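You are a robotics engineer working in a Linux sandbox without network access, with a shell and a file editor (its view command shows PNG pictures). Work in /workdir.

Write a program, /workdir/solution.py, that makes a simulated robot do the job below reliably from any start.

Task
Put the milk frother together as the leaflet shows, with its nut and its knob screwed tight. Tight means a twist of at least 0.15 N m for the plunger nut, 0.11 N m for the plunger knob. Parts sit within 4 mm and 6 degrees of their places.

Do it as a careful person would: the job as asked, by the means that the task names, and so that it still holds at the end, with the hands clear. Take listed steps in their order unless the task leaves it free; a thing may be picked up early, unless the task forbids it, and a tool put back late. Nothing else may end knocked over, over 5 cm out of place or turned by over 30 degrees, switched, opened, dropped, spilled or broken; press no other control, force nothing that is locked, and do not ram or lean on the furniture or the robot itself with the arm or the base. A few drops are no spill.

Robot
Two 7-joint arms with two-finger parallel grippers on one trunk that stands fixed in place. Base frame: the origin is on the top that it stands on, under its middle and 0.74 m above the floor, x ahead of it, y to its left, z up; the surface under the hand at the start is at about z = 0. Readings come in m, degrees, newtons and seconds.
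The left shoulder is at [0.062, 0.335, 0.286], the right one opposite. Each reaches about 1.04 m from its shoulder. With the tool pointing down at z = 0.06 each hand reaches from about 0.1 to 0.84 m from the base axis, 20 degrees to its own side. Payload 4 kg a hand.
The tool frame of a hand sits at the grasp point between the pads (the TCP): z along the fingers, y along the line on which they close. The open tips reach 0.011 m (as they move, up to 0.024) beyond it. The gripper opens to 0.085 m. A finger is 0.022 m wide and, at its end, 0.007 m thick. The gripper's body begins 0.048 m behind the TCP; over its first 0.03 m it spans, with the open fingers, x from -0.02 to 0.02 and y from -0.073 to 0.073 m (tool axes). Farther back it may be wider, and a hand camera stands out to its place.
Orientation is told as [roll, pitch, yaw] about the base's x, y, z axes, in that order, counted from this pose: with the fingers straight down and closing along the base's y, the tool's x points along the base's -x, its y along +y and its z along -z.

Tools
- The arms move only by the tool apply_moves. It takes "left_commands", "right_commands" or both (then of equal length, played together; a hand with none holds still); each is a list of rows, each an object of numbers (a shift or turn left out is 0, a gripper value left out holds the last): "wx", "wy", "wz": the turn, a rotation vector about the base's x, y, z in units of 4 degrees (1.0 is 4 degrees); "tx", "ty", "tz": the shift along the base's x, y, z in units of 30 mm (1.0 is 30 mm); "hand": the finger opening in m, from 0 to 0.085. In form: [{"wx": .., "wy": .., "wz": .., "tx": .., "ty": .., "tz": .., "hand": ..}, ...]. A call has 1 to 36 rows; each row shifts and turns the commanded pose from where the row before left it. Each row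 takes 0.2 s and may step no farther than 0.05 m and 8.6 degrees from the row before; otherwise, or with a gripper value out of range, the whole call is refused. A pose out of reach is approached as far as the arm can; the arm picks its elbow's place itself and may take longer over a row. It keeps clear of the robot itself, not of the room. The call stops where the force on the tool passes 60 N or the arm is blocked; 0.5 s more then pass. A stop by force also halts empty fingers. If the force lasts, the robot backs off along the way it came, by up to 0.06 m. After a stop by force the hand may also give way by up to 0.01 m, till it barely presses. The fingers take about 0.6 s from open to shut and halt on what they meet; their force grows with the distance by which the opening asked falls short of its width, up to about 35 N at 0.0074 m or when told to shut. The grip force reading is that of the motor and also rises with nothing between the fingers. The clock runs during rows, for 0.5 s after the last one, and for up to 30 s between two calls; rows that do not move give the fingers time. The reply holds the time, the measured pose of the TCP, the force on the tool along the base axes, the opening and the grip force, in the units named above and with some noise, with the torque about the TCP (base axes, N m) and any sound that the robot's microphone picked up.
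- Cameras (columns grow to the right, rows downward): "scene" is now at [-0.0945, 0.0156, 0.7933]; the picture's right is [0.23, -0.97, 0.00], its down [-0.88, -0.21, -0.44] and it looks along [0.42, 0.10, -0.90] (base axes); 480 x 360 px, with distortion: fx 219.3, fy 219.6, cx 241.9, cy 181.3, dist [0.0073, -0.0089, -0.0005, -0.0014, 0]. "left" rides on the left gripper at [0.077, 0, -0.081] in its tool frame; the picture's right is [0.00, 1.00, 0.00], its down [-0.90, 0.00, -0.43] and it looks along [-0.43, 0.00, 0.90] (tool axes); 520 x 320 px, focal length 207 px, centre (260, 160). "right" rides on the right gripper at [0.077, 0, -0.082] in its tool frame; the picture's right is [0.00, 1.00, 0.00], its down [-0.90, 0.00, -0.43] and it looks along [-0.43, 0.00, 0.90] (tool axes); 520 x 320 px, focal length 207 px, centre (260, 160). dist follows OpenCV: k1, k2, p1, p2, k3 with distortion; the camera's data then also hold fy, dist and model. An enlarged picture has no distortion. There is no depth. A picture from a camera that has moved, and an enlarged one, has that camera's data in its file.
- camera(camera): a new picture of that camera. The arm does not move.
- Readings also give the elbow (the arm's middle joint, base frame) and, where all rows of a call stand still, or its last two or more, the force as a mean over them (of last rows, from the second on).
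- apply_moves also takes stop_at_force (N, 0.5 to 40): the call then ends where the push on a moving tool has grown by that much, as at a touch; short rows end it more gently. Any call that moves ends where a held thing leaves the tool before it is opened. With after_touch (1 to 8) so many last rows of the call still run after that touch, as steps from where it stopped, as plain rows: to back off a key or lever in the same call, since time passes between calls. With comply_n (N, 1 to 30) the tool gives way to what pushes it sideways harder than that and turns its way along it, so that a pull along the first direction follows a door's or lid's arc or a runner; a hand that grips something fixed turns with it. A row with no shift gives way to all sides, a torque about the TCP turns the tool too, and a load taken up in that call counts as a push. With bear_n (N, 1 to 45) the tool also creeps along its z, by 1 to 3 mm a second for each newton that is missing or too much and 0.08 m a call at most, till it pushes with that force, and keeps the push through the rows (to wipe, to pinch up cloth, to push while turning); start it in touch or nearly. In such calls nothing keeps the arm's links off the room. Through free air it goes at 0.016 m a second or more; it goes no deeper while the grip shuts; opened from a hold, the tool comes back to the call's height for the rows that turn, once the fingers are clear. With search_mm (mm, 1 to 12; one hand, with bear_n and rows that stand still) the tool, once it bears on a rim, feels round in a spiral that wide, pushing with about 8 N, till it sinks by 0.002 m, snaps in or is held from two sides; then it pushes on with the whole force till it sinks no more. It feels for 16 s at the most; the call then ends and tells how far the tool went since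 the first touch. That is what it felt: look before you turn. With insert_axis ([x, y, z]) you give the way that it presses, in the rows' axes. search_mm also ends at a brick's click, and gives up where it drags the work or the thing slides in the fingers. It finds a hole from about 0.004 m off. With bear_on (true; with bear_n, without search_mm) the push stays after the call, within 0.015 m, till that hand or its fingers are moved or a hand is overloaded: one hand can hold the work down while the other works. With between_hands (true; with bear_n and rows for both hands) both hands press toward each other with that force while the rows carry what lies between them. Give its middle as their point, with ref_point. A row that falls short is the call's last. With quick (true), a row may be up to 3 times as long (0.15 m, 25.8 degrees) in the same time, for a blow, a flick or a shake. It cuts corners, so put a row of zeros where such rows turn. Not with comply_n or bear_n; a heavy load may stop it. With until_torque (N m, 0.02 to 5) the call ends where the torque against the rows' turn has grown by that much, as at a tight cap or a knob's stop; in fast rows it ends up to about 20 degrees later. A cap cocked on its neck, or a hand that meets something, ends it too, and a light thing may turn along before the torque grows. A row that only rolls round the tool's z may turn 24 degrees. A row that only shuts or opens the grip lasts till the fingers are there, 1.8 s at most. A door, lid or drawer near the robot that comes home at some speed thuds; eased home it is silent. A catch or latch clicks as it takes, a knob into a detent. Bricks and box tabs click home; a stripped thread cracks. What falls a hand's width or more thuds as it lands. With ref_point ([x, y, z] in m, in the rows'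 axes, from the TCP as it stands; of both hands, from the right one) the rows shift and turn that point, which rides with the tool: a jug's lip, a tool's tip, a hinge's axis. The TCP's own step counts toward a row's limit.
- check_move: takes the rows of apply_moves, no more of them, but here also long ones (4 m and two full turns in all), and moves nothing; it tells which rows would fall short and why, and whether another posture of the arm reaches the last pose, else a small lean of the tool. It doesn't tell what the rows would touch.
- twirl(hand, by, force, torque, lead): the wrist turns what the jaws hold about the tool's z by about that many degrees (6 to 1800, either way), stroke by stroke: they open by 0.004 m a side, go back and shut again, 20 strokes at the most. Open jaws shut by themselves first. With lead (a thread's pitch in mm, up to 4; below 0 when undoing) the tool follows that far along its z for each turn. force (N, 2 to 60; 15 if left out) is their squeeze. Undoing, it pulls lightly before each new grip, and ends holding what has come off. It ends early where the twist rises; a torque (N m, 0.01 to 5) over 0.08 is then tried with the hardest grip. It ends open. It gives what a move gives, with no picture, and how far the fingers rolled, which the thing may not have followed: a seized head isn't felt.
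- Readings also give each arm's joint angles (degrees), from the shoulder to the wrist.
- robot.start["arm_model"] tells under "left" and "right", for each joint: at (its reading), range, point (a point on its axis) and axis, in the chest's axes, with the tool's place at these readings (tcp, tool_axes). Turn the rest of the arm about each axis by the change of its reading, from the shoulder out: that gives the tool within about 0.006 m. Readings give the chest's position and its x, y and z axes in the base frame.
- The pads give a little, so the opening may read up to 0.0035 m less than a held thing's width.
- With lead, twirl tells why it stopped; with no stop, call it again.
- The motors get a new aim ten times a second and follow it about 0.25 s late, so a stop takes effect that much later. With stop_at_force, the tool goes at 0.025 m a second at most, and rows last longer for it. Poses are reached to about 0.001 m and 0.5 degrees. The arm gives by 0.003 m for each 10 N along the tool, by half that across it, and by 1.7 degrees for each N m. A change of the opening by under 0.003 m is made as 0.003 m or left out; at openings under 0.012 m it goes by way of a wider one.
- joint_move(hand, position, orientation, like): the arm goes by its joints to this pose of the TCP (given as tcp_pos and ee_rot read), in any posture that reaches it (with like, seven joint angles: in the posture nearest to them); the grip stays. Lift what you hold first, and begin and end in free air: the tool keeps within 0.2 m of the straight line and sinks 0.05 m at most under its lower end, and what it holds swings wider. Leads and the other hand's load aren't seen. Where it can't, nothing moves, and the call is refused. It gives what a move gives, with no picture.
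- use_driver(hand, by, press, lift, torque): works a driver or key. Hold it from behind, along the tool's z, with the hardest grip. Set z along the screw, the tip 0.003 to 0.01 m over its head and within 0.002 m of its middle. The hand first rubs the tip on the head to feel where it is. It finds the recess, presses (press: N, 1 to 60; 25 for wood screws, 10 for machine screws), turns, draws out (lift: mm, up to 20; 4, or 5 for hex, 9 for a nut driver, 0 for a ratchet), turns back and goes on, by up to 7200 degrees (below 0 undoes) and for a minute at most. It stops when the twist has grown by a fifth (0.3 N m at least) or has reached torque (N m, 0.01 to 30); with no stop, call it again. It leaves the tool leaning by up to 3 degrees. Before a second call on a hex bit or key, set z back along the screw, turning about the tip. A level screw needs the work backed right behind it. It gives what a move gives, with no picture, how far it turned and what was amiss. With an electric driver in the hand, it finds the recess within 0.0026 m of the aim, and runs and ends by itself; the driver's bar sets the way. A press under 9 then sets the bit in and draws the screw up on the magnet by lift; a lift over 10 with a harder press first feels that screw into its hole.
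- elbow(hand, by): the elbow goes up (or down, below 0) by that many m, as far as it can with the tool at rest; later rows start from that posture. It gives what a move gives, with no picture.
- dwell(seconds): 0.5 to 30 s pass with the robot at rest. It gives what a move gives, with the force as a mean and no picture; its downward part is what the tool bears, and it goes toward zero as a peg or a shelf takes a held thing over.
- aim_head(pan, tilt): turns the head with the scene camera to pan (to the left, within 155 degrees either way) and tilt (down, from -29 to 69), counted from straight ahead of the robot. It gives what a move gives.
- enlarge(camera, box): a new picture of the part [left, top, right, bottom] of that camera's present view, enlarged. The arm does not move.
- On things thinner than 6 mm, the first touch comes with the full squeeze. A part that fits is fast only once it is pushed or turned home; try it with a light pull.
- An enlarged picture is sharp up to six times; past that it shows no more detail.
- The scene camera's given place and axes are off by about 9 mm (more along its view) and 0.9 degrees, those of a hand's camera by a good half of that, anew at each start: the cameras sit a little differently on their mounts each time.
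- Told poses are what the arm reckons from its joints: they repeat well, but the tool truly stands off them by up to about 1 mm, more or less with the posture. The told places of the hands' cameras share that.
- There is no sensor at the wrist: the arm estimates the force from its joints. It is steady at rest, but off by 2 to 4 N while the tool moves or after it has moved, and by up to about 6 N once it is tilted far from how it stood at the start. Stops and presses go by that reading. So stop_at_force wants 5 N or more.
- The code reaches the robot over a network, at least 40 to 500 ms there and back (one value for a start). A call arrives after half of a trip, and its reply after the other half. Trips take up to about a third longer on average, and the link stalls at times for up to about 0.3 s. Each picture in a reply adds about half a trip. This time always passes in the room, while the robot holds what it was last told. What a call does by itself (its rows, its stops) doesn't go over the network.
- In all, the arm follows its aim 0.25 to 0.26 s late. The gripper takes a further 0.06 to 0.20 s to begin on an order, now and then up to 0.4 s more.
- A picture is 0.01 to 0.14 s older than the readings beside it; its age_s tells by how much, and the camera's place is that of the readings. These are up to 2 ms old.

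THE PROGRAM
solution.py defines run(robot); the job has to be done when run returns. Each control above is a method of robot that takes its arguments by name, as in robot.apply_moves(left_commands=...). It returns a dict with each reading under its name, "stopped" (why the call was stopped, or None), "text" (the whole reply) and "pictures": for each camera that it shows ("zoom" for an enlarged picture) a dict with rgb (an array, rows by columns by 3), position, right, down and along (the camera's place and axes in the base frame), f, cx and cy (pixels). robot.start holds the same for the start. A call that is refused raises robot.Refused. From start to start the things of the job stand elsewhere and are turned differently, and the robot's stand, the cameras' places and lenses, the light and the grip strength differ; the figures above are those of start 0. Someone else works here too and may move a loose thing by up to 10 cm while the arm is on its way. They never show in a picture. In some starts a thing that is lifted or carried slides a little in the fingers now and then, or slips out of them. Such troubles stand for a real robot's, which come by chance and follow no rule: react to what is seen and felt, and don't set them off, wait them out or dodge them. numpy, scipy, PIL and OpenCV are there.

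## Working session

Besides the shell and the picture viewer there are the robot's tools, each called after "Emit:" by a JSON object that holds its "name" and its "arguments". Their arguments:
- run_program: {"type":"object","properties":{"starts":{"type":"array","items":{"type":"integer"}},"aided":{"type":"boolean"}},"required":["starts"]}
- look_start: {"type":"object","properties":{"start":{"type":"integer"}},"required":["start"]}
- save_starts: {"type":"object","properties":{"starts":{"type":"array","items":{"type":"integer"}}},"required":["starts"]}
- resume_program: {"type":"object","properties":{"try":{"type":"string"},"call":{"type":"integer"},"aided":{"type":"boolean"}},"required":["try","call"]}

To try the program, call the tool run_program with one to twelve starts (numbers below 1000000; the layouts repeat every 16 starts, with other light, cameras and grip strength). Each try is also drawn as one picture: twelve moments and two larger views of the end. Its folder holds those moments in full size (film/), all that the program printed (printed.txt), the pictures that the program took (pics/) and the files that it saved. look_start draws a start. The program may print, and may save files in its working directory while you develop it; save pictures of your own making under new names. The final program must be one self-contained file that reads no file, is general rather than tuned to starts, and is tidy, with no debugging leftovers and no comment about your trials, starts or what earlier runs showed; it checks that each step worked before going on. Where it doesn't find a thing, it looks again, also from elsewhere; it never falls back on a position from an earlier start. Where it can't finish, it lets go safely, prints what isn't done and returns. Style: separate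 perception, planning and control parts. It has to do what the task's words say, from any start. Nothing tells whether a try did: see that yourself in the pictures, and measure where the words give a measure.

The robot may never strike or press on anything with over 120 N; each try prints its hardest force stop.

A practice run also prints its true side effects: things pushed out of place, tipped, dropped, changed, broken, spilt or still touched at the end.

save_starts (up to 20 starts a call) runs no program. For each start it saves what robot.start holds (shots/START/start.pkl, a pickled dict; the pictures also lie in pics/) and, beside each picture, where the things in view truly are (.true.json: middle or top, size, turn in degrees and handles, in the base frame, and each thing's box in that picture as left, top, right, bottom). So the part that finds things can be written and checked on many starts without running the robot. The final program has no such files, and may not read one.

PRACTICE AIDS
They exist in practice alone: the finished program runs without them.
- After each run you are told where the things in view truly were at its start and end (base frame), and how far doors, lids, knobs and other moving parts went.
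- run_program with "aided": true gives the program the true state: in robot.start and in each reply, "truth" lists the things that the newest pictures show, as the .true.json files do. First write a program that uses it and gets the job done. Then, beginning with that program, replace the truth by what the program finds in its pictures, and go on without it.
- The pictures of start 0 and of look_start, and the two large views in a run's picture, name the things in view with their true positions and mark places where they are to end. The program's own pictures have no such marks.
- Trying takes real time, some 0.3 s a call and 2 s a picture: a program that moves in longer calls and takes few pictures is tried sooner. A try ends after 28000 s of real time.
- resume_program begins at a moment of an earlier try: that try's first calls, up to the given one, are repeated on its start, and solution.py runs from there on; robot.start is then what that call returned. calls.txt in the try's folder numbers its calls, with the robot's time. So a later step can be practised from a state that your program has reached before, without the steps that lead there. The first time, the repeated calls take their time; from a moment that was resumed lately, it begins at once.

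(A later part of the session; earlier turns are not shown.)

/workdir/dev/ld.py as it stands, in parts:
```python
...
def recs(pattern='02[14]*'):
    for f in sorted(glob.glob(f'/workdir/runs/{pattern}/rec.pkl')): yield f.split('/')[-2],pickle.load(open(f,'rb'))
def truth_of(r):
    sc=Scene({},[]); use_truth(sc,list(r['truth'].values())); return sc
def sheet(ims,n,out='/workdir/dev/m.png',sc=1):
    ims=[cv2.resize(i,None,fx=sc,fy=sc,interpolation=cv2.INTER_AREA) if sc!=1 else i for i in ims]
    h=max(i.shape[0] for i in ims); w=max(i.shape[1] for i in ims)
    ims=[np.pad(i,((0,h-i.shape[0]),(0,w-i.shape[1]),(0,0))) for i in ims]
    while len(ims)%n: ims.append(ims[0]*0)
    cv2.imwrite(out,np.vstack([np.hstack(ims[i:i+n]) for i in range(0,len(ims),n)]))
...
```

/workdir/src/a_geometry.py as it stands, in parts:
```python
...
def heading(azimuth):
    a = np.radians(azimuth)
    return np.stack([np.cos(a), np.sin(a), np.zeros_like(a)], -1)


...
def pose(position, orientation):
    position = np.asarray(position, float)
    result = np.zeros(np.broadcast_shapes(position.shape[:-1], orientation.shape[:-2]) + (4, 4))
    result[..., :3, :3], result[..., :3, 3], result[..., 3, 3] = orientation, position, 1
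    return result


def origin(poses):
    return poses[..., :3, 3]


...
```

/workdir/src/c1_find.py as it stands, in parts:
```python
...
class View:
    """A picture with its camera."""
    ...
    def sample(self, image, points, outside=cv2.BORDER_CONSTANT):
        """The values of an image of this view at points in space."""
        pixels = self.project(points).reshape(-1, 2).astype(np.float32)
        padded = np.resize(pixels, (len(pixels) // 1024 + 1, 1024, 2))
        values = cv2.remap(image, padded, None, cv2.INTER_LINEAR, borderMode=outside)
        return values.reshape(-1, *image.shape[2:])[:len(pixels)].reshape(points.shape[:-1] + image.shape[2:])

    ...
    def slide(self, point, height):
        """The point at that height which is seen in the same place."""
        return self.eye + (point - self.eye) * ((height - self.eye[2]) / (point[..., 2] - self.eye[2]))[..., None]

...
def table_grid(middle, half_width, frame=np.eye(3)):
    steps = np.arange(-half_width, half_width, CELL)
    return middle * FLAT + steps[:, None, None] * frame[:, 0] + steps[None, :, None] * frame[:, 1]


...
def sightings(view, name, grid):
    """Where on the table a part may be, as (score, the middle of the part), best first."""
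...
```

```bash
cd /workdir; cat src/d_planning.py src/e_control.py
```

```text
# ======================================================================================
# Planning
# ======================================================================================

FINGERTIP = 0.024           # beyond the TCP, with the fingers nearly shut
PAD_HALF_WIDTH = 0.011
TRAVEL_HEIGHT = 0.25
JOINT_SPEED = 17.0
IMPOSSIBLE = 500.0          # plans are costed in seconds; this much rules one out
MAST = [(0, 0, 0.02, 0.06), (0, 0, 0.06, 0.055)] + [
    (-0.125 * (z - 0.1), 0, z, 0.035) for z in np.arange(0.1, 0.85, 0.04)]


def hand_balls(opening):
    """Balls (x, y, z, radius in the tool frame) that fill the hand and wrist, fingertips first."""
    y = opening / 2
    tips = [(x, s * (y + 0.005), 0.016, 0.008) for x in (-0.004, 0.004) for s in (-1, 1)]
    fingers = [(0, s * (y + out), z, radius) for s in (-1, 1)
               for out, z, radius in ((0.007, -0.002, 0.012), (0.016, -0.025, 0.017))]
    body = [(0, across, -0.062, 0.022) for across in (-0.052, -0.026, 0, 0.026, 0.052)]
    camera = [(0.078, 0, -0.092, 0.024)] + [(0.055, s, -0.15, 0.024) for s in (-0.025, 0.025)]
    wrist = [(0, 0, -0.108, 0.042)] + [(0, 0, -z, 0.048) for z in (0.15, 0.19, 0.23, 0.27, 0.31)]
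    return np.array(tips + fingers + body + camera + wrist)


def balls_at(poses, balls):
    centres = carry(poses, balls[:, :3])
    return np.concatenate([centres, np.broadcast_to(balls[:, 3:], centres.shape[:-1] + (1,))], -1)


def gap(balls, others):
    """Least distance between two sets of balls."""
    a, b = balls[..., :, None, :], others[..., None, :, :]
    return (length(a[..., :3] - b[..., :3]) - a[..., 3] - b[..., 3]).min((-1, -2))


def shortfall(room, wanted, least=0.0):
    """The cost of having less room than is wanted."""
    share = np.clip((wanted - room) / (wanted - least), 0, None)
    return 20 * share ** 2 + IMPOSSIBLE * (share > 1)


def outside_box(excess):
    """Signed distance to a box or drum, from how far a point is beyond each pair of its faces."""
    return length(np.maximum(excess, 0)) + np.minimum(excess.max(-1), 0)


class Chain:
    """The kinematics of one arm."""

    def __init__(self, start, side):
        model = start['arm_model'][side]
        chest = pose(start['chest position'], np.array(start['chest axes']).T)
        self.at, self.limits = np.array(model['at']), np.array(model['range'])
        self.points = carry(chest, model['point'])
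        self.axes = unit(model['axis']) @ chest[:3, :3].T
        self.tool = chest @ pose(model['tcp'], np.array(model['tool_axes']).T)
        self.foot = self.points[0] * FLAT
        self.column = np.array([(*self.foot[:2], z, 0.055) for z in np.linspace(0.03, self.points[1, 2], 7)])

    def forward(self, joints):
        """Tool poses, joint places and joint axes for these joint angles."""
        spins = rotation((joints - self.at)[..., None] * self.axes)
        steps = pose(self.points - (spins @ self.points[..., None])[..., 0], spins)
        link, points, directions = np.eye(4), [], []
        for index in range(7):
            link = link @ steps[..., index, :, :]
            points.append(link[..., :3, :3] @ self.points[index] + origin(link))
            directions.append(link[..., :3, :3] @ self.axes[index])
        return link @ self.tool, np.stack(points, -2), np.stack(directions, -2)

    def inverse(self, targets, joints, rounds, moving=1.0):
        """The least change of the moving joints that reaches the targets, and whether it does."""
        for _ in range(rounds):
            tools, points, directions = self.forward(joints)
            miss = np.concatenate([origin(targets) - origin(tools),
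                                   0.3 * np.radians(turn_between(tools, targets))], -1)
            sweep = np.cross(directions, origin(tools)[..., None, :] - points)
            effect = np.swapaxes(np.concatenate([sweep, 0.3 * directions], -1), -1, -2) * moving
            back = np.swapaxes(effect, -1, -2)
            step = (back @ np.linalg.solve(effect @ back + 1e-4 * np.eye(6), miss[..., None]))[..., 0]
            joints = joints + np.degrees(step) / np.maximum(1, 2 * np.abs(step).max(-1, keepdims=True))
        return joints, length(miss) < 0.002

    def postures(self, targets, swivels):
        """Elbow-up postures that reach the targets, each with the index of its target."""
        wrists = origin(backed(targets, 0.31)) - self.foot
        bearings = np.degrees(np.arctan2(wrists[:, 1], wrists[:, 0])) * self.axes[0, 2]
        seeds = np.array([(-swivel, 20, swivel, 100, 0, bend, roll)
                          for swivel in swivels for bend in (60, -50) for roll in (-90, 90)], float)
        index = np.repeat(np.arange(len(targets)), len(seeds))
        joints = np.tile(seeds, (len(targets), 1))
        joints[:, 0] += bearings[index]
        joints, reached = self.inverse(targets[index], joints, 20, np.array([1, 1, 0, 1, 1, 1, 1]))
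        joints = (joints + 180) % 360 - 180
        good = reached & (self.slack(joints) > 0) & (np.abs(joints[:, 0]) < 150)
        _, first = np.unique(np.c_[index, np.round(joints / 5)][good], axis=0, return_index=True)
        return joints[good][first], index[good][first]

    def follow(self, routes, joints):
        """The postures that the arm goes through along each route, and whether it gets through."""
        path, through = [], True
        for stage in range(routes.shape[-3]):
            joints, reached = self.inverse(routes[..., stage, :, :], joints, 3)
            path.append(joints)
            through = through & reached
        return np.stack(path, -2), through

    def slack(self, joints):
        """Degrees left to the nearest joint limit, straight elbow or straight wrist."""
        limits = np.minimum(joints - self.limits[:, 0], self.limits[:, 1] - joints).min(-1)
        return np.minimum(limits, np.minimum(joints[..., 3] - 12, np.abs(joints[..., 5]) - 8))

    def balls(self, joints, hand):
        """Balls that fill the hand, the forearm and the upper arm."""
        tools, points, _ = self.forward(joints)
        shoulder, elbow, wrist = points[..., 1, :], points[..., 3, :], points[..., 5, :]
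        links = [end + share * (elbow - end) for end in (wrist, shoulder) for share in np.linspace(0.15, 1, 6)]
        links = np.stack(links, -2)
        links = np.concatenate([links, np.full(links.shape[:-1] + (1,), 0.055)], -1)
        return np.concatenate([balls_at(tools, hand), links], -2)


class Scene:
    """What is known of the table: the loose things, the board and the big things at the back."""

    def __init__(self, columns, robot_places):
        self.columns = columns
        self.things = {}
        self.board = None
        self.clutter = None
        self.open_places = list(robot_places)

    def off_board(self, points):
        """Signed distance to the board's outline, positive beside it."""
        local = (points - origin(self.board.place)) @ self.board.place[:3, :2]
        return outside_box(np.abs(local) - self.board.half_size)

    def ground(self, point):
        return BOARD_TOP if self.off_board(point) < 0 else 0.0

    def room_to_things(self, balls, ignore=()):
        points, room = balls[..., :3], np.ones(balls.shape[:-1])
        for name, place in self.things.items():
            if name in ignore:
                continue
            drums = [(0, *drum) for drum in PARTS[name].drums] + [HANDLE] * (name == JUG)
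            local = (points - origin(place)) @ place[:3, :3]
            for offset, radius, bottom, top in drums:
                excess = np.stack([np.hypot(local[..., 0] - offset, local[..., 1]) - radius,
                                   np.abs(local[..., 2] - (bottom + top) / 2) - (top - bottom) / 2], -1)
                room = np.minimum(room, outside_box(excess))
        return (room - balls[..., 3]).min(-1)

    def room_to_clutter(self, balls):
        """The leaflet, and whatever else hides much of the table, is taken to lean back from its foot."""
        if self.clutter is None:
            return np.ones(balls.shape[:-2])
        height = balls[..., 2]
        room = np.maximum(0.56 * height - 0.83 * self.clutter.at(balls), height - 0.28)
        return (room - balls[..., 3]).min(-1)

    def room_to_walls(self, balls):
        """The space between places that are known to be open holds no wall."""
        places = self.open_places + [origin(place) for place in self.things.values()]
        if self.board is not None:
            places = places + list(self.board.corners(margin=0.1))
        sides = ConvexHull(np.array(places)[:, :2]).equations
        return -(balls[..., :2] @ sides[:, :2].T + sides[:, 2]).max((-1, -2))

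    def risk(self, balls, ignore=()):
        """The cost of passing through these sets of balls, one path for each leading index."""
        above = balls[..., 4:, :]
        cost = shortfall(self.room_to_things(balls, ignore).min(-1), 0.02, -0.002)
        cost += shortfall((above[..., 2] - above[..., 3]).min((-1, -2)), 0.012, -0.002)
        cost += shortfall(self.room_to_clutter(above).min(-1), 0.03, -0.015)
        cost += shortfall(gap(balls, np.array(MAST)).min(-1), 0.03, -0.005)
        return cost + shortfall(self.room_to_walls(balls).min(-1), -0.04, -0.085)


@dataclass
class Plan:
    side: str
    choice: int             # which of the routes offered
    route: np.ndarray
    joints: np.ndarray      # the postures along it
    swept: np.ndarray       # balls that cover the arm on its way there and along the route
    cost: float


def plan_route(scene, chain, side, joints, routes, costs, hand, ignore=(), swivels=(0,), extra=None):
    """The cheapest of the routes for an arm that first goes by its joints to the route's start."""
    balls = balls_at(routes, hand)
    columns = dict(scene.columns)
    own, other = columns.pop(side), columns.popitem()[1]
    costs = costs + scene.risk(balls, ignore) + shortfall(gap(balls, own).min(-1), 0.06, 0.025)
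    costs += shortfall(gap(balls, other).min(-1), 0.09, 0.04)
    short = np.argsort(costs)[:150]
    short = short[costs[short] < IMPOSSIBLE]
    starts, index = chain.postures(routes[short, 0], swivels) if len(short) else ([], [])
    if not len(index):
        return None
    index = short[index]
    paths, through = chain.follow(routes[index], starts)
    transfers = joints + np.linspace(0, 1, 10)[1:, None] * (starts - joints)[:, None]
    swept = chain.balls(np.concatenate([transfers, paths], 1), hand)
    totals = (costs[index] + scene.risk(swept, ignore) + IMPOSSIBLE * ~through
              + shortfall(gap(swept, other).min(-1), 0.07, 0.04) + shortfall(chain.slack(paths).min(-1), 14, 2)
              + np.abs(starts - joints).max(-1) / JOINT_SPEED + np.abs(starts[:, 2]) / 30)
    if extra is not None:
        totals += extra(swept)
    best = np.argmin(totals)
    if totals[best] >= IMPOSSIBLE:
        return None
    return Plan(side, index[best], routes[index[best]], paths[best], swept[best].reshape(-1, 4), totals[best])


def spun_round(tool, pivot, step=15):
    """The tool pose at every turn about the vertical through the pivot."""
    return turned(tool, np.arange(0, 360, step)[:, None] * UP, pivot)


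def rest_poses(chain):
    """Poses, high up and near the arm's own foot, where it can wait."""
    outward = np.sign(chain.foot[1])
    places = [chain.foot + reach * heading(outward * bearing) + height * UP
              for bearing in (-50, -30, -10, 15, 35) for reach in (0.27, 0.36) for height in (0.42, 0.55)]
    return np.concatenate([spun_round(pose(place, TOOL_DOWN), place, 60) for place in places])


def grasps(part, place, floor):
    """Tool poses that take a part across its axis, how far each leans from it, and how shallow it is."""
    axis = place[:3, 2]
    level = np.cross(UP, axis) if abs(axis[2]) < 0.9999 else np.array([0.0, 1.0, 0.0])
    facing = axes(-axis, np.cross(axis, level))
    spin, lean = (grid.ravel() for grid in np.meshgrid(np.arange(0, 360, 15), np.arange(-180, 180, 5)))
    frames = facing @ rotation(spin[:, None] * UP) @ rotation(lean[:, None] * [0, 1, 0])
    x, y, z = np.moveaxis(frames, -1, 0)
    lean = np.minimum(np.abs(lean), 180 - np.abs(lean)) if part.reversible else np.abs(lean)

    # A slanted pad takes the part nearer to its low corner, which stays off the floor or the disc.
    centre = origin(place) + part.grip * axis
    normal, depth = (axis, part.grip - part.disc) if part.disc else (UP, centre[2] - floor - 0.0005)
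    aside = np.clip(0.012 * (x @ normal), -0.006, 0.006)
    sag = (PAD_HALF_WIDTH - np.abs(aside)) * np.abs(x @ normal) + (part.width / 2 + 0.012) * np.abs(y @ normal)
    reach = np.minimum(np.maximum(part.reach, 0.0001 * lean),
                       (depth - 0.001 - sag) / np.maximum(-z @ normal, 0.1))
    tools = pose(centre + aside[:, None] * x + (reach - FINGERTIP)[:, None] * z, frames)
    usable = (angle(z, -UP) < 68) & (reach > -0.0006) & ((lean > 15) | (lean % 10 == 0))
    if part.disc:
        usable &= lean <= 35
    return tools[usable], lean[usable], np.maximum(part.reach - reach, 0)[usable]
# ======================================================================================
# Control
# ======================================================================================

ROWS_PER_CALL = 36
SHUT = 0.0


class Link:
    """The robot, with its latest readings."""

    def __init__(self, robot):
        self.robot = robot
        self.readings = dict(robot.start)

    def call(self, control, **arguments):
        try:
            reply = getattr(self.robot, control)(**arguments)
        except self.robot.Refused as refusal:
            raise Trouble(f'{control} was refused: {refusal}') from None
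        self.readings.update(reply)
        return reply


class Camera:
    """A camera that rides on something whose pose is known."""

    def __init__(self, link, name, carrier):
        self.link, self.name, self.carrier = link, name, carrier
        self.whole = View(link.robot.start['pictures'][name])
        self.seat = np.linalg.inv(carrier()) @ self.whole.told
        self.mount = np.eye(4)          # its true pose in the frame of its told pose
        self.calibrated = False

    def look(self, point=None, span=None):
        """A new picture: the whole view, or enlarged to show a span of so many metres round a point."""
        size = self.whole.size
        middle, half = size / 2, size / 2
        if point is not None:
            local = carry(np.linalg.inv(self.carrier() @ self.seat @ self.mount), [point])[0]
            half = half * np.clip(self.whole.focal * span / local[2] / size[1], 1 / 6, 1)
            middle = np.clip(self.whole.centre + self.whole.focal * local[:2] / local[2], half, size - half)
        reply = self.link.call('enlarge', camera=self.name, box=np.r_[middle - half, middle + half].tolist())
        return View(reply['pictures']['zoom'], self.mount)


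def rows_along(poses):
    """Rows for apply_moves that step from each pose to the next."""
    steps = np.c_[np.diff(origin(poses), axis=0) / 0.03, turn_between(poses[:-1], poses[1:]) / 4]
    return [dict(zip(('tx', 'ty', 'tz', 'wx', 'wy', 'wz'), map(float, step))) for step in steps]


class Arm:
    """One arm with its gripper and hand camera."""

    def __init__(self, link, side):
        self.link, self.side = link, side
        self.chain = Chain(link.readings, side)
        self.camera = Camera(link, side, lambda: self.pose)

    def reading(self, name):
        return np.array(self.link.readings[f'{self.side}_{name}'], float)

    @property
    def pose(self):
        turn = Rotation.from_euler('xyz', self.reading('ee_rot'), degrees=True).as_matrix()
        return pose(self.reading('tcp_pos'), turn @ TOOL_DOWN)

    @property
    def joints(self):
        return self.reading('joint angles')

    @property
    def opening(self):
        return float(self.reading('opening'))

    @property
    def upthrust(self):
        return float(self.reading('wrist_force')[2])

    def balls(self):
        return self.chain.balls(self.joints, hand_balls(self.opening))

    def play(self, rows, **options):
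        """Run the rows; tell why they were stopped, if they were."""
        for first in range(0, len(rows), ROWS_PER_CALL):
            commands = {f'{self.side}_commands': rows[first:first + ROWS_PER_CALL]}
            stopped = self.link.call('apply_moves', **commands, **options)['stopped']
            if stopped:
                return stopped
        return None

    def go(self, *stations, step=0.035, opening=None):
        """Go in straight lines through free air."""
        rows = rows_along(route(self.pose, *stations, step=step))
        if opening is not None:
            rows[0]['hand'] = opening
        stopped = self.play(rows + [{}])
        if stopped or length(origin(self.pose) - origin(stations[-1])) > 0.008:
            raise Trouble(f'the {self.side} arm did not get there: {stopped}')

    def settle(self, target, step=0.02):
        """Go to a pose in free air, and take out what error is left."""
        self.go(target, step=step)
        if length(origin(self.pose) - origin(target)) > 0.0004:
            self.go(target)

    def swing(self, joints, target):
        """Go by the joints to a pose, in the given posture."""
        if np.abs(joints - self.joints).max() < 3:
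            return self.go(target)
        turn = Rotation.from_matrix(target[:3, :3] @ TOOL_DOWN).as_euler('xyz', degrees=True)
        try:
            stopped = self.link.call('joint_move', hand=self.side, position=origin(target).tolist(),
                                     orientation=turn.tolist(), like=joints.tolist())['stopped']
        except Trouble:
            if joints[5] * self.joints[5] < 0:
                raise
            print('REFUSED', self.side, self.joints, joints)
            return self.go(*self.chain.forward(np.linspace(self.joints, joints, 12)[1:-1])[0], target)
        if stopped:
            raise Trouble(f'the {self.side} arm was stopped: {stopped}')
        return None

    def grip(self, opening):
        self.play([{'hand': opening}])


class Rig:
    """Both arms and the head camera, in the scene."""

    def __init__(self, robot):
        self.link = Link(robot)
        self.arms = {side: Arm(self.link, side) for side in ('left', 'right')}
        self.head = Camera(self.link, 'scene', lambda: np.eye(4))
        places = [arm.chain.foot + 0.08 * heading(bearing) for arm in self.arms.values()
                  for bearing in range(0, 360, 45)]
        places += [ball[:3] for arm in self.arms.values() for ball in arm.balls()]
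        self.scene = Scene({side: arm.chain.column for side, arm in self.arms.items()}, places)

    def other(self, arm):
        return self.arms['left' if arm.side == 'right' else 'right']

    def plan(self, arm, routes, costs, hand, **options):
        return plan_route(self.scene, arm.chain, arm.side, arm.joints, routes, costs, hand, **options)

    def rest(self, arm, avoid):
        """Take an arm to where it waits clear of the given balls."""
        poses, here = rest_poses(arm.chain), self.other(arm).balls()
        hand = hand_balls(arm.opening)
        costs = shortfall(gap(balls_at(poses, hand), avoid), 0.15, 0.03)
        plan = self.plan(arm, poses[:, None], costs, hand, extra=lambda swept: (
            shortfall(gap(swept[:, -1], avoid), 0.08, 0.01) + shortfall(gap(swept, here).min(-1), 0.05, 0.0)))
        if plan is None:
            raise Trouble(f'the {arm.side} arm has nowhere to wait')
        arm.swing(plan.joints[0], plan.route[0])

    def begin(self, plan):
        """Get the other arm out of the way and go to the start of a planned route."""
        arm = self.arms[plan.side]
        if gap(self.other(arm).balls(), plan.swept) < 0.07:
            self.rest(self.other(arm), plan.swept)
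        arm.swing(plan.joints[0], plan.route[0])
        return arm
```

```bash
cd /workdir; cat dev/ld.py; echo ------; cat dev/stub.py; echo ------; cat dev/data_run.py; echo ------; cat dev/fake.py; echo -----; cat dev/recm.py; echo ----; cat /tmp/t.py; echo -----; cat /tmp/t3.py
```

```text
import glob,pickle,sys,time
exec(''.join(open(f).read() for f in sorted(glob.glob('/workdir/src/[a-e]*.py')))+open('/workdir/dev/stub.py').read())
def recs(pattern='02[14]*'):
    for f in sorted(glob.glob(f'/workdir/runs/{pattern}/rec.pkl')): yield f.split('/')[-2],pickle.load(open(f,'rb'))
def truth_of(r):
    sc=Scene({},[]); use_truth(sc,list(r['truth'].values())); return sc
def sheet(ims,n,out='/workdir/dev/m.png',sc=1):
    ims=[cv2.resize(i,None,fx=sc,fy=sc,interpolation=cv2.INTER_AREA) if sc!=1 else i for i in ims]
    h=max(i.shape[0] for i in ims); w=max(i.shape[1] for i in ims)
    ims=[np.pad(i,((0,h-i.shape[0]),(0,w-i.shape[1]),(0,0))) for i in ims]
    while len(ims)%n: ims.append(ims[0]*0)
    cv2.imwrite(out,np.vstack([np.hstack(ims[i:i+n]) for i in range(0,len(ims),n)]))
def bgr(v,text=''):
    im=np.ascontiguousarray(v.rgb[:,:,::-1]).clip(0,255).astype(np.uint8); cv2.putText(im,text,(3,14),0,.45,(0,255,255),1); return im
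def dots(im,px,c=(255,0,255),r=1):
    for p in np.reshape(px,(-1,2)):
        if np.abs(p).max()<5000: cv2.circle(im,(int(round(p[0]*16)),int(round(p[1]*16))),int(r*16),c,-1,cv2.LINE_AA,4)
------
import pickle
np.set_printoptions(precision=4,suppress=True,linewidth=160)
TN={'frother jug':JUG,'plunger':PLUNGER,'coarse sieve':COARSE,'fine sieve':FINE,'sieve spacer':SPACER,'frother lid':LID,'plunger nut':NUT,'plunger knob':KNOB}
class TBoard:
    def __init__(s,t): s.place=pose(np.array(t['centre'])*FLAT,rotation(t['yaw']*UP)); s.half_size=np.array([.23,.105])
    def corners(s,margin): return carry(s.place,[(a*(.23+margin),b*(.105+margin),0) for a in(-1,1) for b in(-1,1)])
class TClutter:
    def __init__(s,t): s.place=pose(np.array(t['centre'])*FLAT,rotation(t['yaw']*UP))
    def at(s,P):
        l=(P[...,:3]-origin(s.place))@s.place[:3,:2]; return -outside_box(np.abs(l-[0,.2])-[.21,.2965])
def true_place(t):
    n=TN[t['name']]; c=np.array(t['centre'],float)
    if n==JUG: return pose(c-.019*heading(t['yaw']+90.)-.0525*UP,rotation((t['yaw']+90)*UP))
    return pose(c-PARTS[n].height/2*UP,np.eye(3))
def use_truth(scene,truth):
    for t in truth['things'] if isinstance(truth,dict) else truth:
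        if t['name'] in TN: scene.things[TN[t['name']]]=true_place(t)
        elif t['name']=='green board': scene.board=TBoard(t)
        elif t['name']=='frother leaflet': scene.clutter=TClutter(t)
------
def calibration_routes(jug):
    top=origin(jug)*FLAT
    stations=[]
    for yaw,x,y,z in ((0,.04,0,.30),(30,.06,0,.21),(80,.04,.07,.21),(130,.04,-.07,.21),(170,.04,0,.27)):
        R=rotation(yaw*UP)@TOOL_DOWN
        stations.append(spun_round(pose(top-R@[x,y,0]+z*UP,R),top))
    return stations
def run(robot):
    rig=Rig(robot); scene=rig.scene; rec=[]; L,R=rig.arms['left'],rig.arms['right']
    use_truth(scene,robot.start['truth']); alltruth={t['name']:t for t in robot.start['truth']}
    def shot(tag,cam,*a):
        v=cam.look(*a); tr=rig.link.readings['truth']; use_truth(scene,tr); alltruth.update({t['name']:t for t in tr})
        rec.append(dict(tag=tag,cam=cam.name,picture=rig.link.readings['pictures']['zoom'],tool=cam.carrier(),truth=dict(alltruth),seen=[t['name'] for t in tr]))
    try:
        rig.link.call('apply_moves',**{a.side+'_commands':[{'tz':float((.44-origin(a.pose)[2])/.15),'hand':0.}]*5 for a in(L,R)})
        rig.link.call('dwell',seconds=.5); print('grip',L.reading('grip_force'),R.reading('grip_force'))
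        rig.link.call('apply_moves',left_commands=[{'hand':.085}],right_commands=[{'hand':.085}])
        eye=rig.head.whole.eye
        print('parked',rig.link.readings['time'],origin(L.pose),origin(R.pose))
        shot('scene',rig.head)
        for u in(-.27,0,.27): shot('tile',rig.head,carry(scene.board.place,[[u,0,0]])[0],.45)
        for arm in (L,R):
            st=calibration_routes(scene.things[JUG]); plan=rig.plan(arm,route(*st),np.zeros(24),hand_balls(.085))
            if plan is None: print('no calibration plan',arm.side); continue
            rig.begin(plan)
            for i,s in enumerate(st):
                if i: arm.go(s[plan.choice])
                shot('cal',arm.camera,origin(scene.things[JUG])+.105*UP,.13)
            print('cal',arm.side,rig.link.readings['time'],plan.joints[-1].round(),arm.joints)
        for name in (PLUNGER,COARSE,SPACER,FINE,NUT,LID,KNOB):
            if name not in scene.things: print('unseen',name); continue
            place=scene.things[name]; part=PARTS[name]
            tools,lean,lack=grasps(part,place,scene.ground(origin(place))); k=lean<=35; tools,lean=tools[k],lean[k]
            pre=backed(tools,.085); hover=shifted(pre,np.maximum(.23-origin(pre)[:,2:],.02)*UP)
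            routes=route(hover,pre,tools)
            plans=[p for p in (rig.plan(a,routes,lean/3.,hand_balls(part.width+.02),ignore=(name,)) for a in(L,R)) if p]
            if not plans: print('no plan',name); continue
            plan=min(plans,key=lambda p:p.cost); arm=rig.begin(plan); c=origin(place)+part.height/2*UP
            shot('wide '+name,arm.camera,c,.3)
            if length(origin(scene.things[name])-origin(place))>.01: print('MOVED',name,origin(place),origin(scene.things[name]))
            arm.go(pre[plan.choice],opening=part.width+.02)
            if name==PLUNGER: shot('tip',arm.camera,origin(place)+.147*UP,.03); shot('wheel',arm.camera,origin(place),.11)
            else: shot('close '+name,arm.camera,c,2*part.radius+.04)
            if length(origin(scene.things[name])-origin(place))>.01: print('MOVED',name,origin(place),origin(scene.things[name]))
            print(name,arm.side,'cost %.1f lean %d'%(plan.cost,lean[plan.choice]),rig.link.readings['time'],arm.joints)
            tn=[k for k,v in TN.items() if v==name][0]
            if alltruth[tn]['tilt']<3 and length(origin(scene.things[name])-origin(place))<.002:
                T=tools[plan.choice]; arm.go(backed(T,.015)); st=arm.play(rows_along(route(arm.pose,T,step=.005)),stop_at_force=8); arm.grip(0.)
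                rig.link.call('dwell',seconds=.5); print('   held',st,arm.opening,arm.reading('grip_force'))
                if name!=PLUNGER:
                    arm.go(shifted(T,.03*UP)); shot('held '+name,arm.camera,c+.03*UP,2*part.radius+.02); arm.go(shifted(T,.001*UP),step=.01)
                if name in(PLUNGER,KNOB):
                    f0=arm.upthrust; fs=[]
                    for i in range(7): arm.play([{'tz':-.002/.03},{},{}]); fs.append(round(arm.upthrust-f0,1))
                    print('   slip',fs)
                arm.grip(part.width+.02); arm.go(pre[plan.choice])
            arm.go(hover[plan.choice])
    except Trouble as e: print('TROUBLE',e)
    pickle.dump(rec,open('rec.pkl','wb'))
------
"""kinematic stand-in robot for dry runs: python dev/fake.py START"""
import sys,json,pickle,time,numpy as np,importlib.util
sp=importlib.util.spec_from_file_location('sol','/workdir/solution.py'); S=importlib.util.module_from_spec(sp); sp.loader.exec_module(S)
class Fake:
    class Refused(Exception): pass
    def __init__(s,k):
        s.start=pickle.load(open(f'/workdir/shots/{k}/start.pkl','rb')); T={}
        for c in('scene','left','right'): T.update({t['name']:t for t in json.load(open(f'/workdir/shots/{k}/pics/000_{c}.true.json'))['things']})
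        s.start['truth']=list(T.values()); s.ch={h:S.Chain(s.start,h) for h in('left','right')}; s.q={h:np.array(s.start[h+'_joint angles']) for h in s.ch}; s.t=0; s.o={h:.085 for h in s.ch}
    def rep(s):
        d={'stopped':None,'time':round(s.t,1),'truth':s.start['truth'],'pictures':{'zoom':s.start['pictures']['left']}}
        for h in s.q:
            T=s.ch[h].forward(s.q[h])[0]
            d.update({h+'_tcp_pos':T[:3,3],h+'_ee_rot':S.Rotation.from_matrix(T[:3,:3]@S.TOOL_DOWN).as_euler('xyz',degrees=True),h+'_joint angles':s.q[h].round(1),h+'_opening':s.o[h],h+'_grip_force':0,h+'_wrist_force':[0,0,0],h+'_torque':[0,0,0]})
        return d
    def apply_moves(s,**k):
        for h in s.q:
            if h+'_commands' in k:
                T=s.ch[h].forward(s.q[h])[0]; n=len(k[h+'_commands'])
                for w in k[h+'_commands']:
                    T=S.pose(T[:3,3]+.03*np.array([w.get(a,0) for a in('tx','ty','tz')]),S.rotation(4.*np.array([w.get(a,0) for a in('wx','wy','wz')]))@T[:3,:3]); s.o[h]=w.get('hand',s.o[h])
                    s.q[h],ok=s.ch[h].inverse(T,s.q[h],6)
                    if not ok or s.ch[h].slack(s.q[h])<0: print('!!! LIMIT',h,s.q[h].round())
        s.t+=.2*n+.8; return s.rep()
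    def joint_move(s,hand,position,orientation,like): s.t+=np.abs(like-s.q[hand]).max()/17+1; s.q[hand]=np.array(like); return s.rep()
    def __getattr__(s,n): return lambda **k:s.rep()
if __name__=='__main__':
    for k in sys.argv[1:]:
        t=time.time(); print('=== start',k); S.run(Fake(k)); print('cpu',time.time()-t)
-----
"""python dev/recm.py OUT NCOLS SCALE TAGPREFIX rec.pkl..."""
import sys,pickle,cv2,numpy as np
out,n,sc,tag=sys.argv[1],int(sys.argv[2]),float(sys.argv[3]),sys.argv[4].split(',')
ims=[]
for f in sys.argv[5:]:
    for i,r in enumerate(pickle.load(open(f,'rb'))):
        if any(r['tag'].startswith(t) for t in tag):
            im=cv2.resize(np.ascontiguousarray(r['picture']['rgb'][:,:,::-1]),None,fx=sc,fy=sc,interpolation=cv2.INTER_AREA)
            cv2.putText(im,f.split('/')[-2].split('start')[-1]+' %d '%i+r['tag'],(3,14),0,.45,(0,255,255),1); ims.append(im)
h=max(i.shape[0] for i in ims); w=max(i.shape[1] for i in ims)
ims=[np.pad(i,((0,h-i.shape[0]),(0,w-i.shape[1]),(0,0))) for i in ims]
while len(ims)%n: ims.append(ims[0]*0)
cv2.imwrite(out,np.vstack([np.hstack(ims[i:i+n]) for i in range(0,len(ims),n)]))
----
exec(open('/workdir/dev/ld.py').read())
ims=[]
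for name,rec in recs():
    sc=truth_of(rec[-1]); t=time.time()
    v=View(rec[0]['picture']); B=Board(v); tiles=[View(r['picture']) for r in rec[1:4]]
    D=Backdrop(v,B)
    grid=table_grid(origin(B.place),.5)
    print(name,'board',(origin(B.place)-origin(sc.board.place)).round(3),B.half_size.round(3),turn_between(B.place,sc.board.place)[2].round(1))
    off=None
    for n in (KNOB,):
        F=sorted([(s,p,t_) for t_ in tiles for s,p in sightings(t_,n,grid)],key=lambda x:-x[0])
        F=[f for f in F if D.depth(f[1])<.02 or n==JUG]
        if n not in sc.things: print('   ',n,'no truth',[(round(s,2),p.round(3)) for s,p,_ in F[:2]]); continue
        tp=origin(sc.things[n])+PARTS[n].middle*UP
        E=[(s,(t_.slide(p,tp[2])-tp)) for s,p,t_ in F]
        if n==JUG: off=min((e for s,e in E),key=length)
        good=[(s,e) for s,e in E if length(e-off)<.025]; bad=[(s,e) for s,e in E if length(e-off)>=.025]
        print('    %-13s'%n,'true %.2f'%good[0][0] if good else 'MISSED',((good[0][1]-off*(n!=JUG))*1e3).round()[:2] if good else '','false %.2f'%bad[0][0] if bad else '', ('!!!! '+str(bad[0][1].round(2))) if bad and (not good or bad[0][0]>.7*good[0][0]) else '')
    im=bgr(v,name); dots(im,v.project(B.corners(0)),r=2)
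    u=np.arange(len(D.feet))*CELL-.6; dots(im,v.project(carry(B.place,np.c_[u,D.feet,0*u]))[::4],(0,0,255)); ims.append(im)
sheet(ims,4)
-----
exec(open('/workdir/dev/ld.py').read())
def show(v,part,place,text,hidden=None):
    im=bgr(v,text); P,N,s=outline(part,place[None],v.eye); 
    if hidden: s=s&~hidden(P)
    dots(im,v.project(P[s]),r=.8); return im
ims=[]
for name,rec in recs():
    for i,r in enumerate(rec):
        if r['tag'].startswith('close') or r['tag']=='wheel':
            n=r['tag'][6:] if r['tag']!='wheel' else PLUNGER; part=PARTS[n]; v=View(r['picture']); sc=truth_of(r); tp=origin(sc.things[n])+part.middle*UP
            if n==PLUNGER and name<'024_start26': continue
            w=View(rec[i-1-(n==PLUNGER)]['picture']); t=time.time()
            S=sightings(w,n,table_grid(tp,.16)); s,p=S[0]
            c=sightings(v,n,table_grid(tp,.06))[0][1]
            G=lying_places(n,v,c); pl,score=fit([v],part,G,(.003,.003,.005),12); k=score.argmax()
            print(name,'%-12s'%n,'wide %.2f/%.2f'%(s,S[1][0] if len(S)>1 else 0),((p-tp)*1e3).round()[:2],'fit %.2f up %.2f'%(score[k],score[:2].max()),'tilt %.1f'%angle(pl[k,:3,2],UP),'true',[t_['tilt'] for t_ in r['truth'].values() if TN.get(t_['name'])==n],((carry(pl[k],[part.height/2*UP])[0]-origin(sc.things[n])-part.height/2*UP)*1e3).round(1),'%.1fs'%(time.time()-t))
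            ims.append(show(v,part,pl[k],name[4:]+' %.2f'%score[k])[20:300,110:410])
sheet(ims,7,sc=.9)
```

View /workdir/start0/pics/000_scene.png

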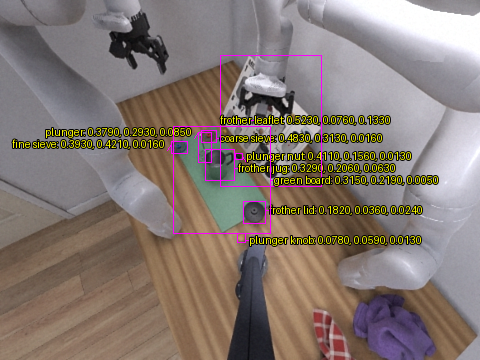

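```bash
cd /workdir; python dev/recm.py dev/m.png 5 0.7 cal runs/021_start16/rec.pkl runs/024_start26/rec.pkl runs/024_start23/rec.pkl; python - <<'E'
import pickle
r=pickle.load(open('/workdir/runs/024_start26/rec.pkl','rb'))
print([(x['tag'],x['cam']) for x in r])
print({k:(v if k!='rgb' else v.shape) for k,v in r[5]['picture'].items()})
print(r[5]['truth'].keys()); print(r[5]['truth']['frother jug'])
E
```

```text
[('scene', 'scene'), ('tile', 'scene'), ('tile', 'scene'), ('tile', 'scene'), ('cal', 'left'), ('cal', 'left'), ('cal', 'left'), ('cal', 'left'), ('cal', 'left'), ('cal', 'right'), ('cal', 'right'), ('cal', 'right'), ('cal', 'right'), ('cal', 'right'), ('wide plunger', 'left'), ('tip', 'left'), ('wheel', 'left'), ('wide coarse sieve', 'left'), ('close coarse sieve', 'left'), ('held coarse sieve', 'left'), ('wide spacer', 'left'), ('close spacer', 'left'), ('held spacer', 'left'), ('wide fine sieve', 'left'), ('close fine sieve', 'left'), ('held fine sieve', 'left'), ('wide nut', 'right'), ('close nut', 'right'), ('held nut', 'right'), ('wide lid', 'right'), ('close lid', 'right'), ('wide knob', 'right'), ('close knob', 'right'), ('held knob', 'right')]
{'position': array([0.3382, 0.1687, 0.2907]), 'right': array([-0.2596, -0.9657,  0.002 ]), 'down': array([-0.8715,  0.2353,  0.4302]), 'along': array([-0.4159,  0.1099, -0.9027]), 'f': 405.5, 'cx': 258.0, 'cy': 309.8, 'age_s': 0.032, 'rgb': (320, 520, 3)}
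dict_keys(['frother jug', 'plunger', 'coarse sieve', 'fine sieve', 'sieve spacer', 'frother lid', 'plunger nut', 'plunger knob', 'frother leaflet', 'green board'])
{'name': 'frother jug', 'centre': [0.303, 0.175, 0.063], 'size': [0.078, 0.116, 0.105], 'yaw': 85.0, 'tilt': 0, 'foot_top_z': [0.01, 0.115]}
```

View /workdir/dev/m.png

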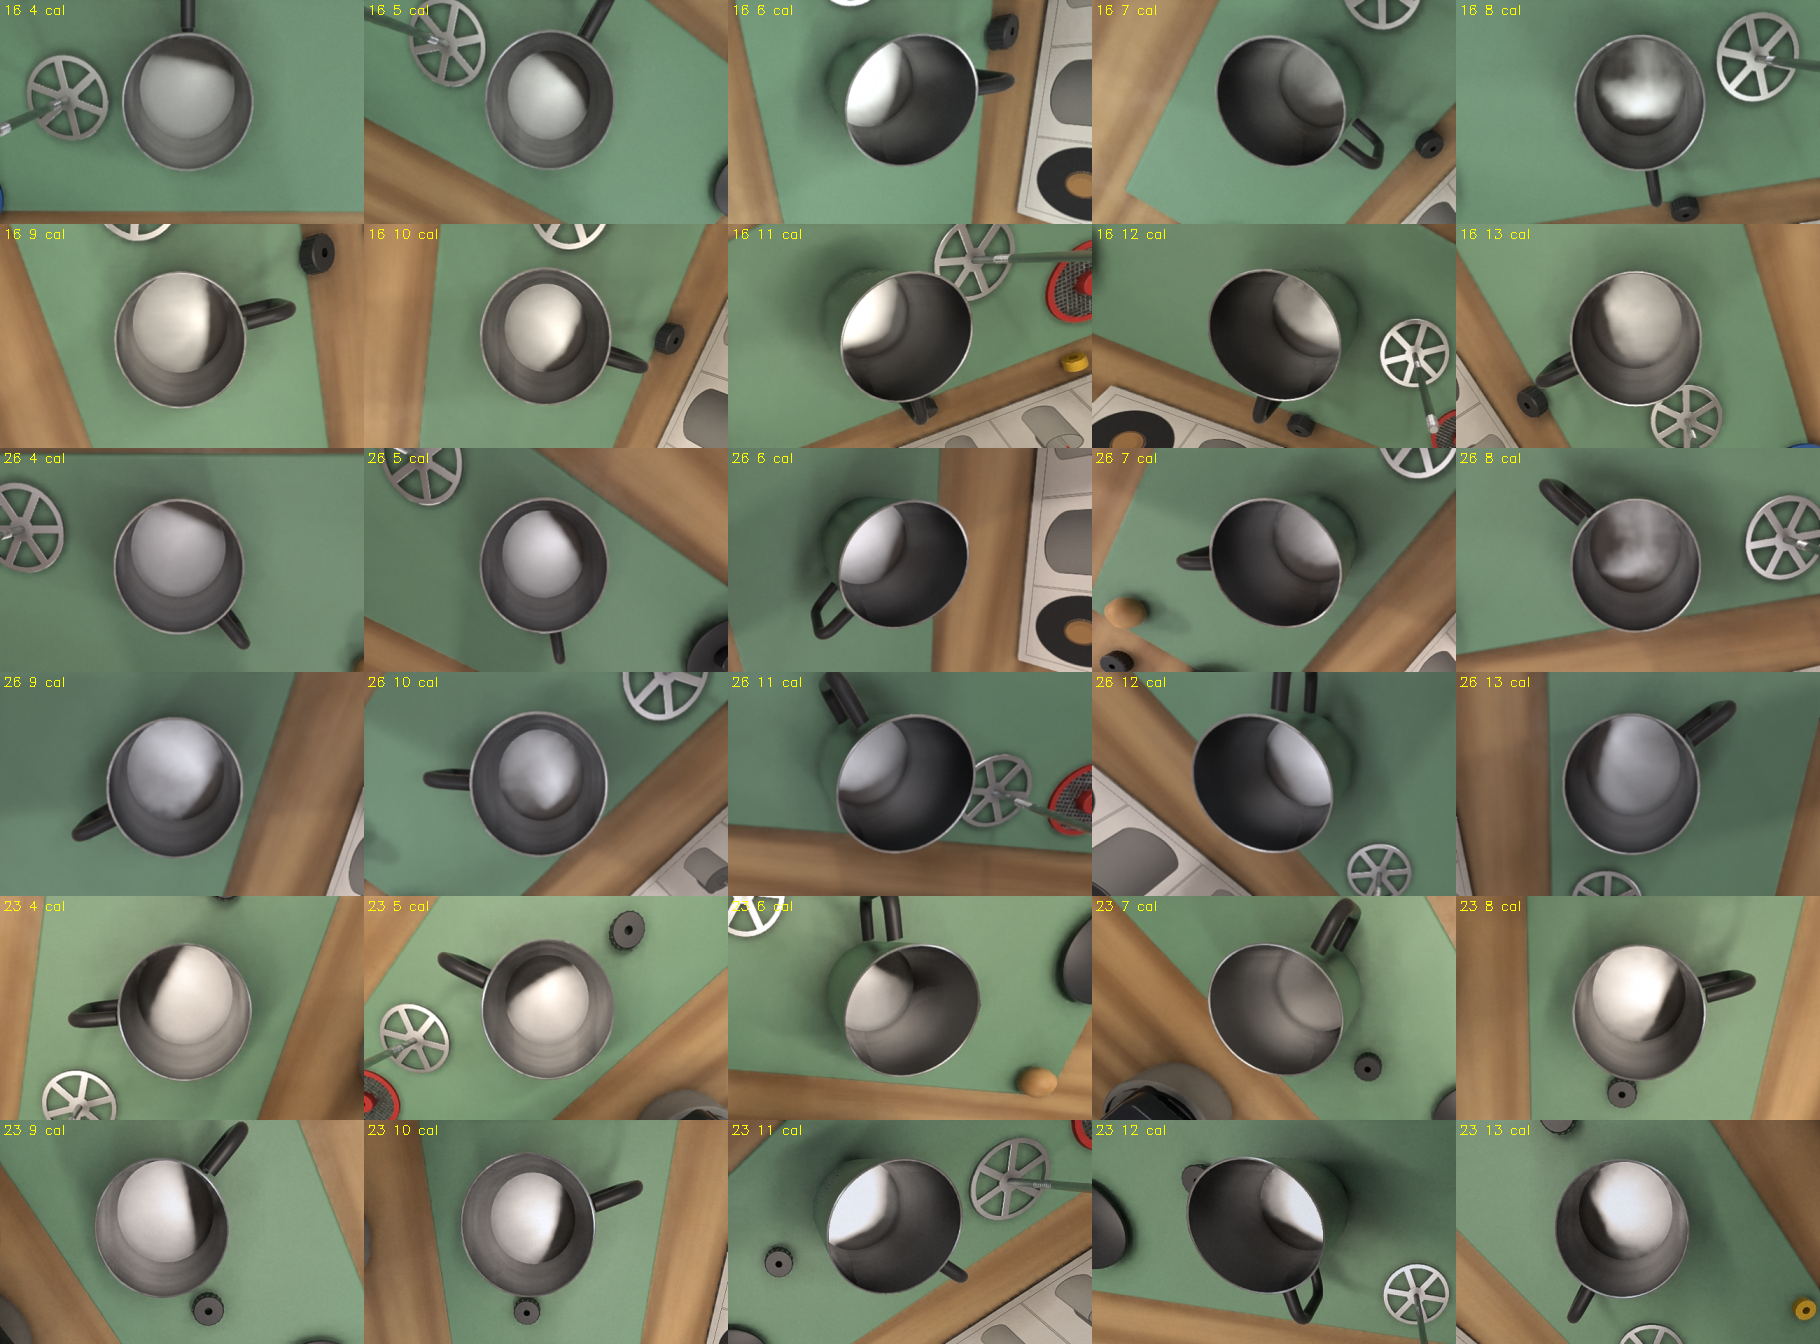

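```bash
cd /workdir; cat > /tmp/c0.py <<'E'
exec(open('/workdir/dev/ld.py').read())
ims=[]
for name,rec in recs():
    cal=[r for r in rec if r['tag']=='cal']
    if not cal or name[-2:] not in('16','23','26'): continue
    for r in cal[:10:2]:
        v=View(r['picture']); tp=origin(truth_of(r).things[JUG])
        s,p=sightings(v,JUG,table_grid(tp,.09))[0]
        pl,sc=fit([v],PARTS[JUG],pose(v.slide(p,.115)-.105*UP,np.eye(3))[None],(.003,.003,.004),.5)
        print(name,r['cam'],round(s,2),sc.round(2),((origin(pl[0])-tp)*1e3).round(1))
        P=origin(pl[0])+.105*UP+np.arange(.034,.044,.00015)[:,None,None]*heading(np.arange(0,360,.5))[None]
        ims.append(v.sample(v.rgb,P)[:,:,::-1].astype(np.uint8))
sheet(ims,2)
E
python /tmp/c0.py
```

```text
021_start16 left 0.63 [0.41] [ 0.1 -4.7 -2.4]
021_start16 left 0.28 [0.46] [ 3.1  0.4 -3.3]
021_start16 left 0.56 [0.45] [ 0.2  2.5 -2.9]
021_start16 right 0.51 [0.44] [-3.8 -3.4  0.3]
021_start16 right 0.37 [0.49] [ 3.1 -2.2 -0.8]
024_start23 left 0.38 [0.4] [-1.8  6.9 -0.9]
024_start23 left 0.19 [0.47] [-6.6 -1.4 -0.3]
024_start23 left 0.21 [0.44] [-0.4 -5.9 -1.3]
024_start23 right 0.22 [0.39] [-9.2  1.4 -0.5]
024_start23 right 0.2 [0.43] [ 0.8 -8.7  1. ]
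024_start26 left 0.6 [0.42] [-2.7  4.1  0.3]
024_start26 left 0.4 [0.48] [-5.7 -2.6 -2.1]
024_start26 left 0.54 [0.52] [ 2.9 -5.9 -2.3]
024_start26 right 0.35 [0.46] [-4.1 -4.2  3.1]
024_start26 right 0.32 [0.47] [ 5.2 -4.6  3.2]
```

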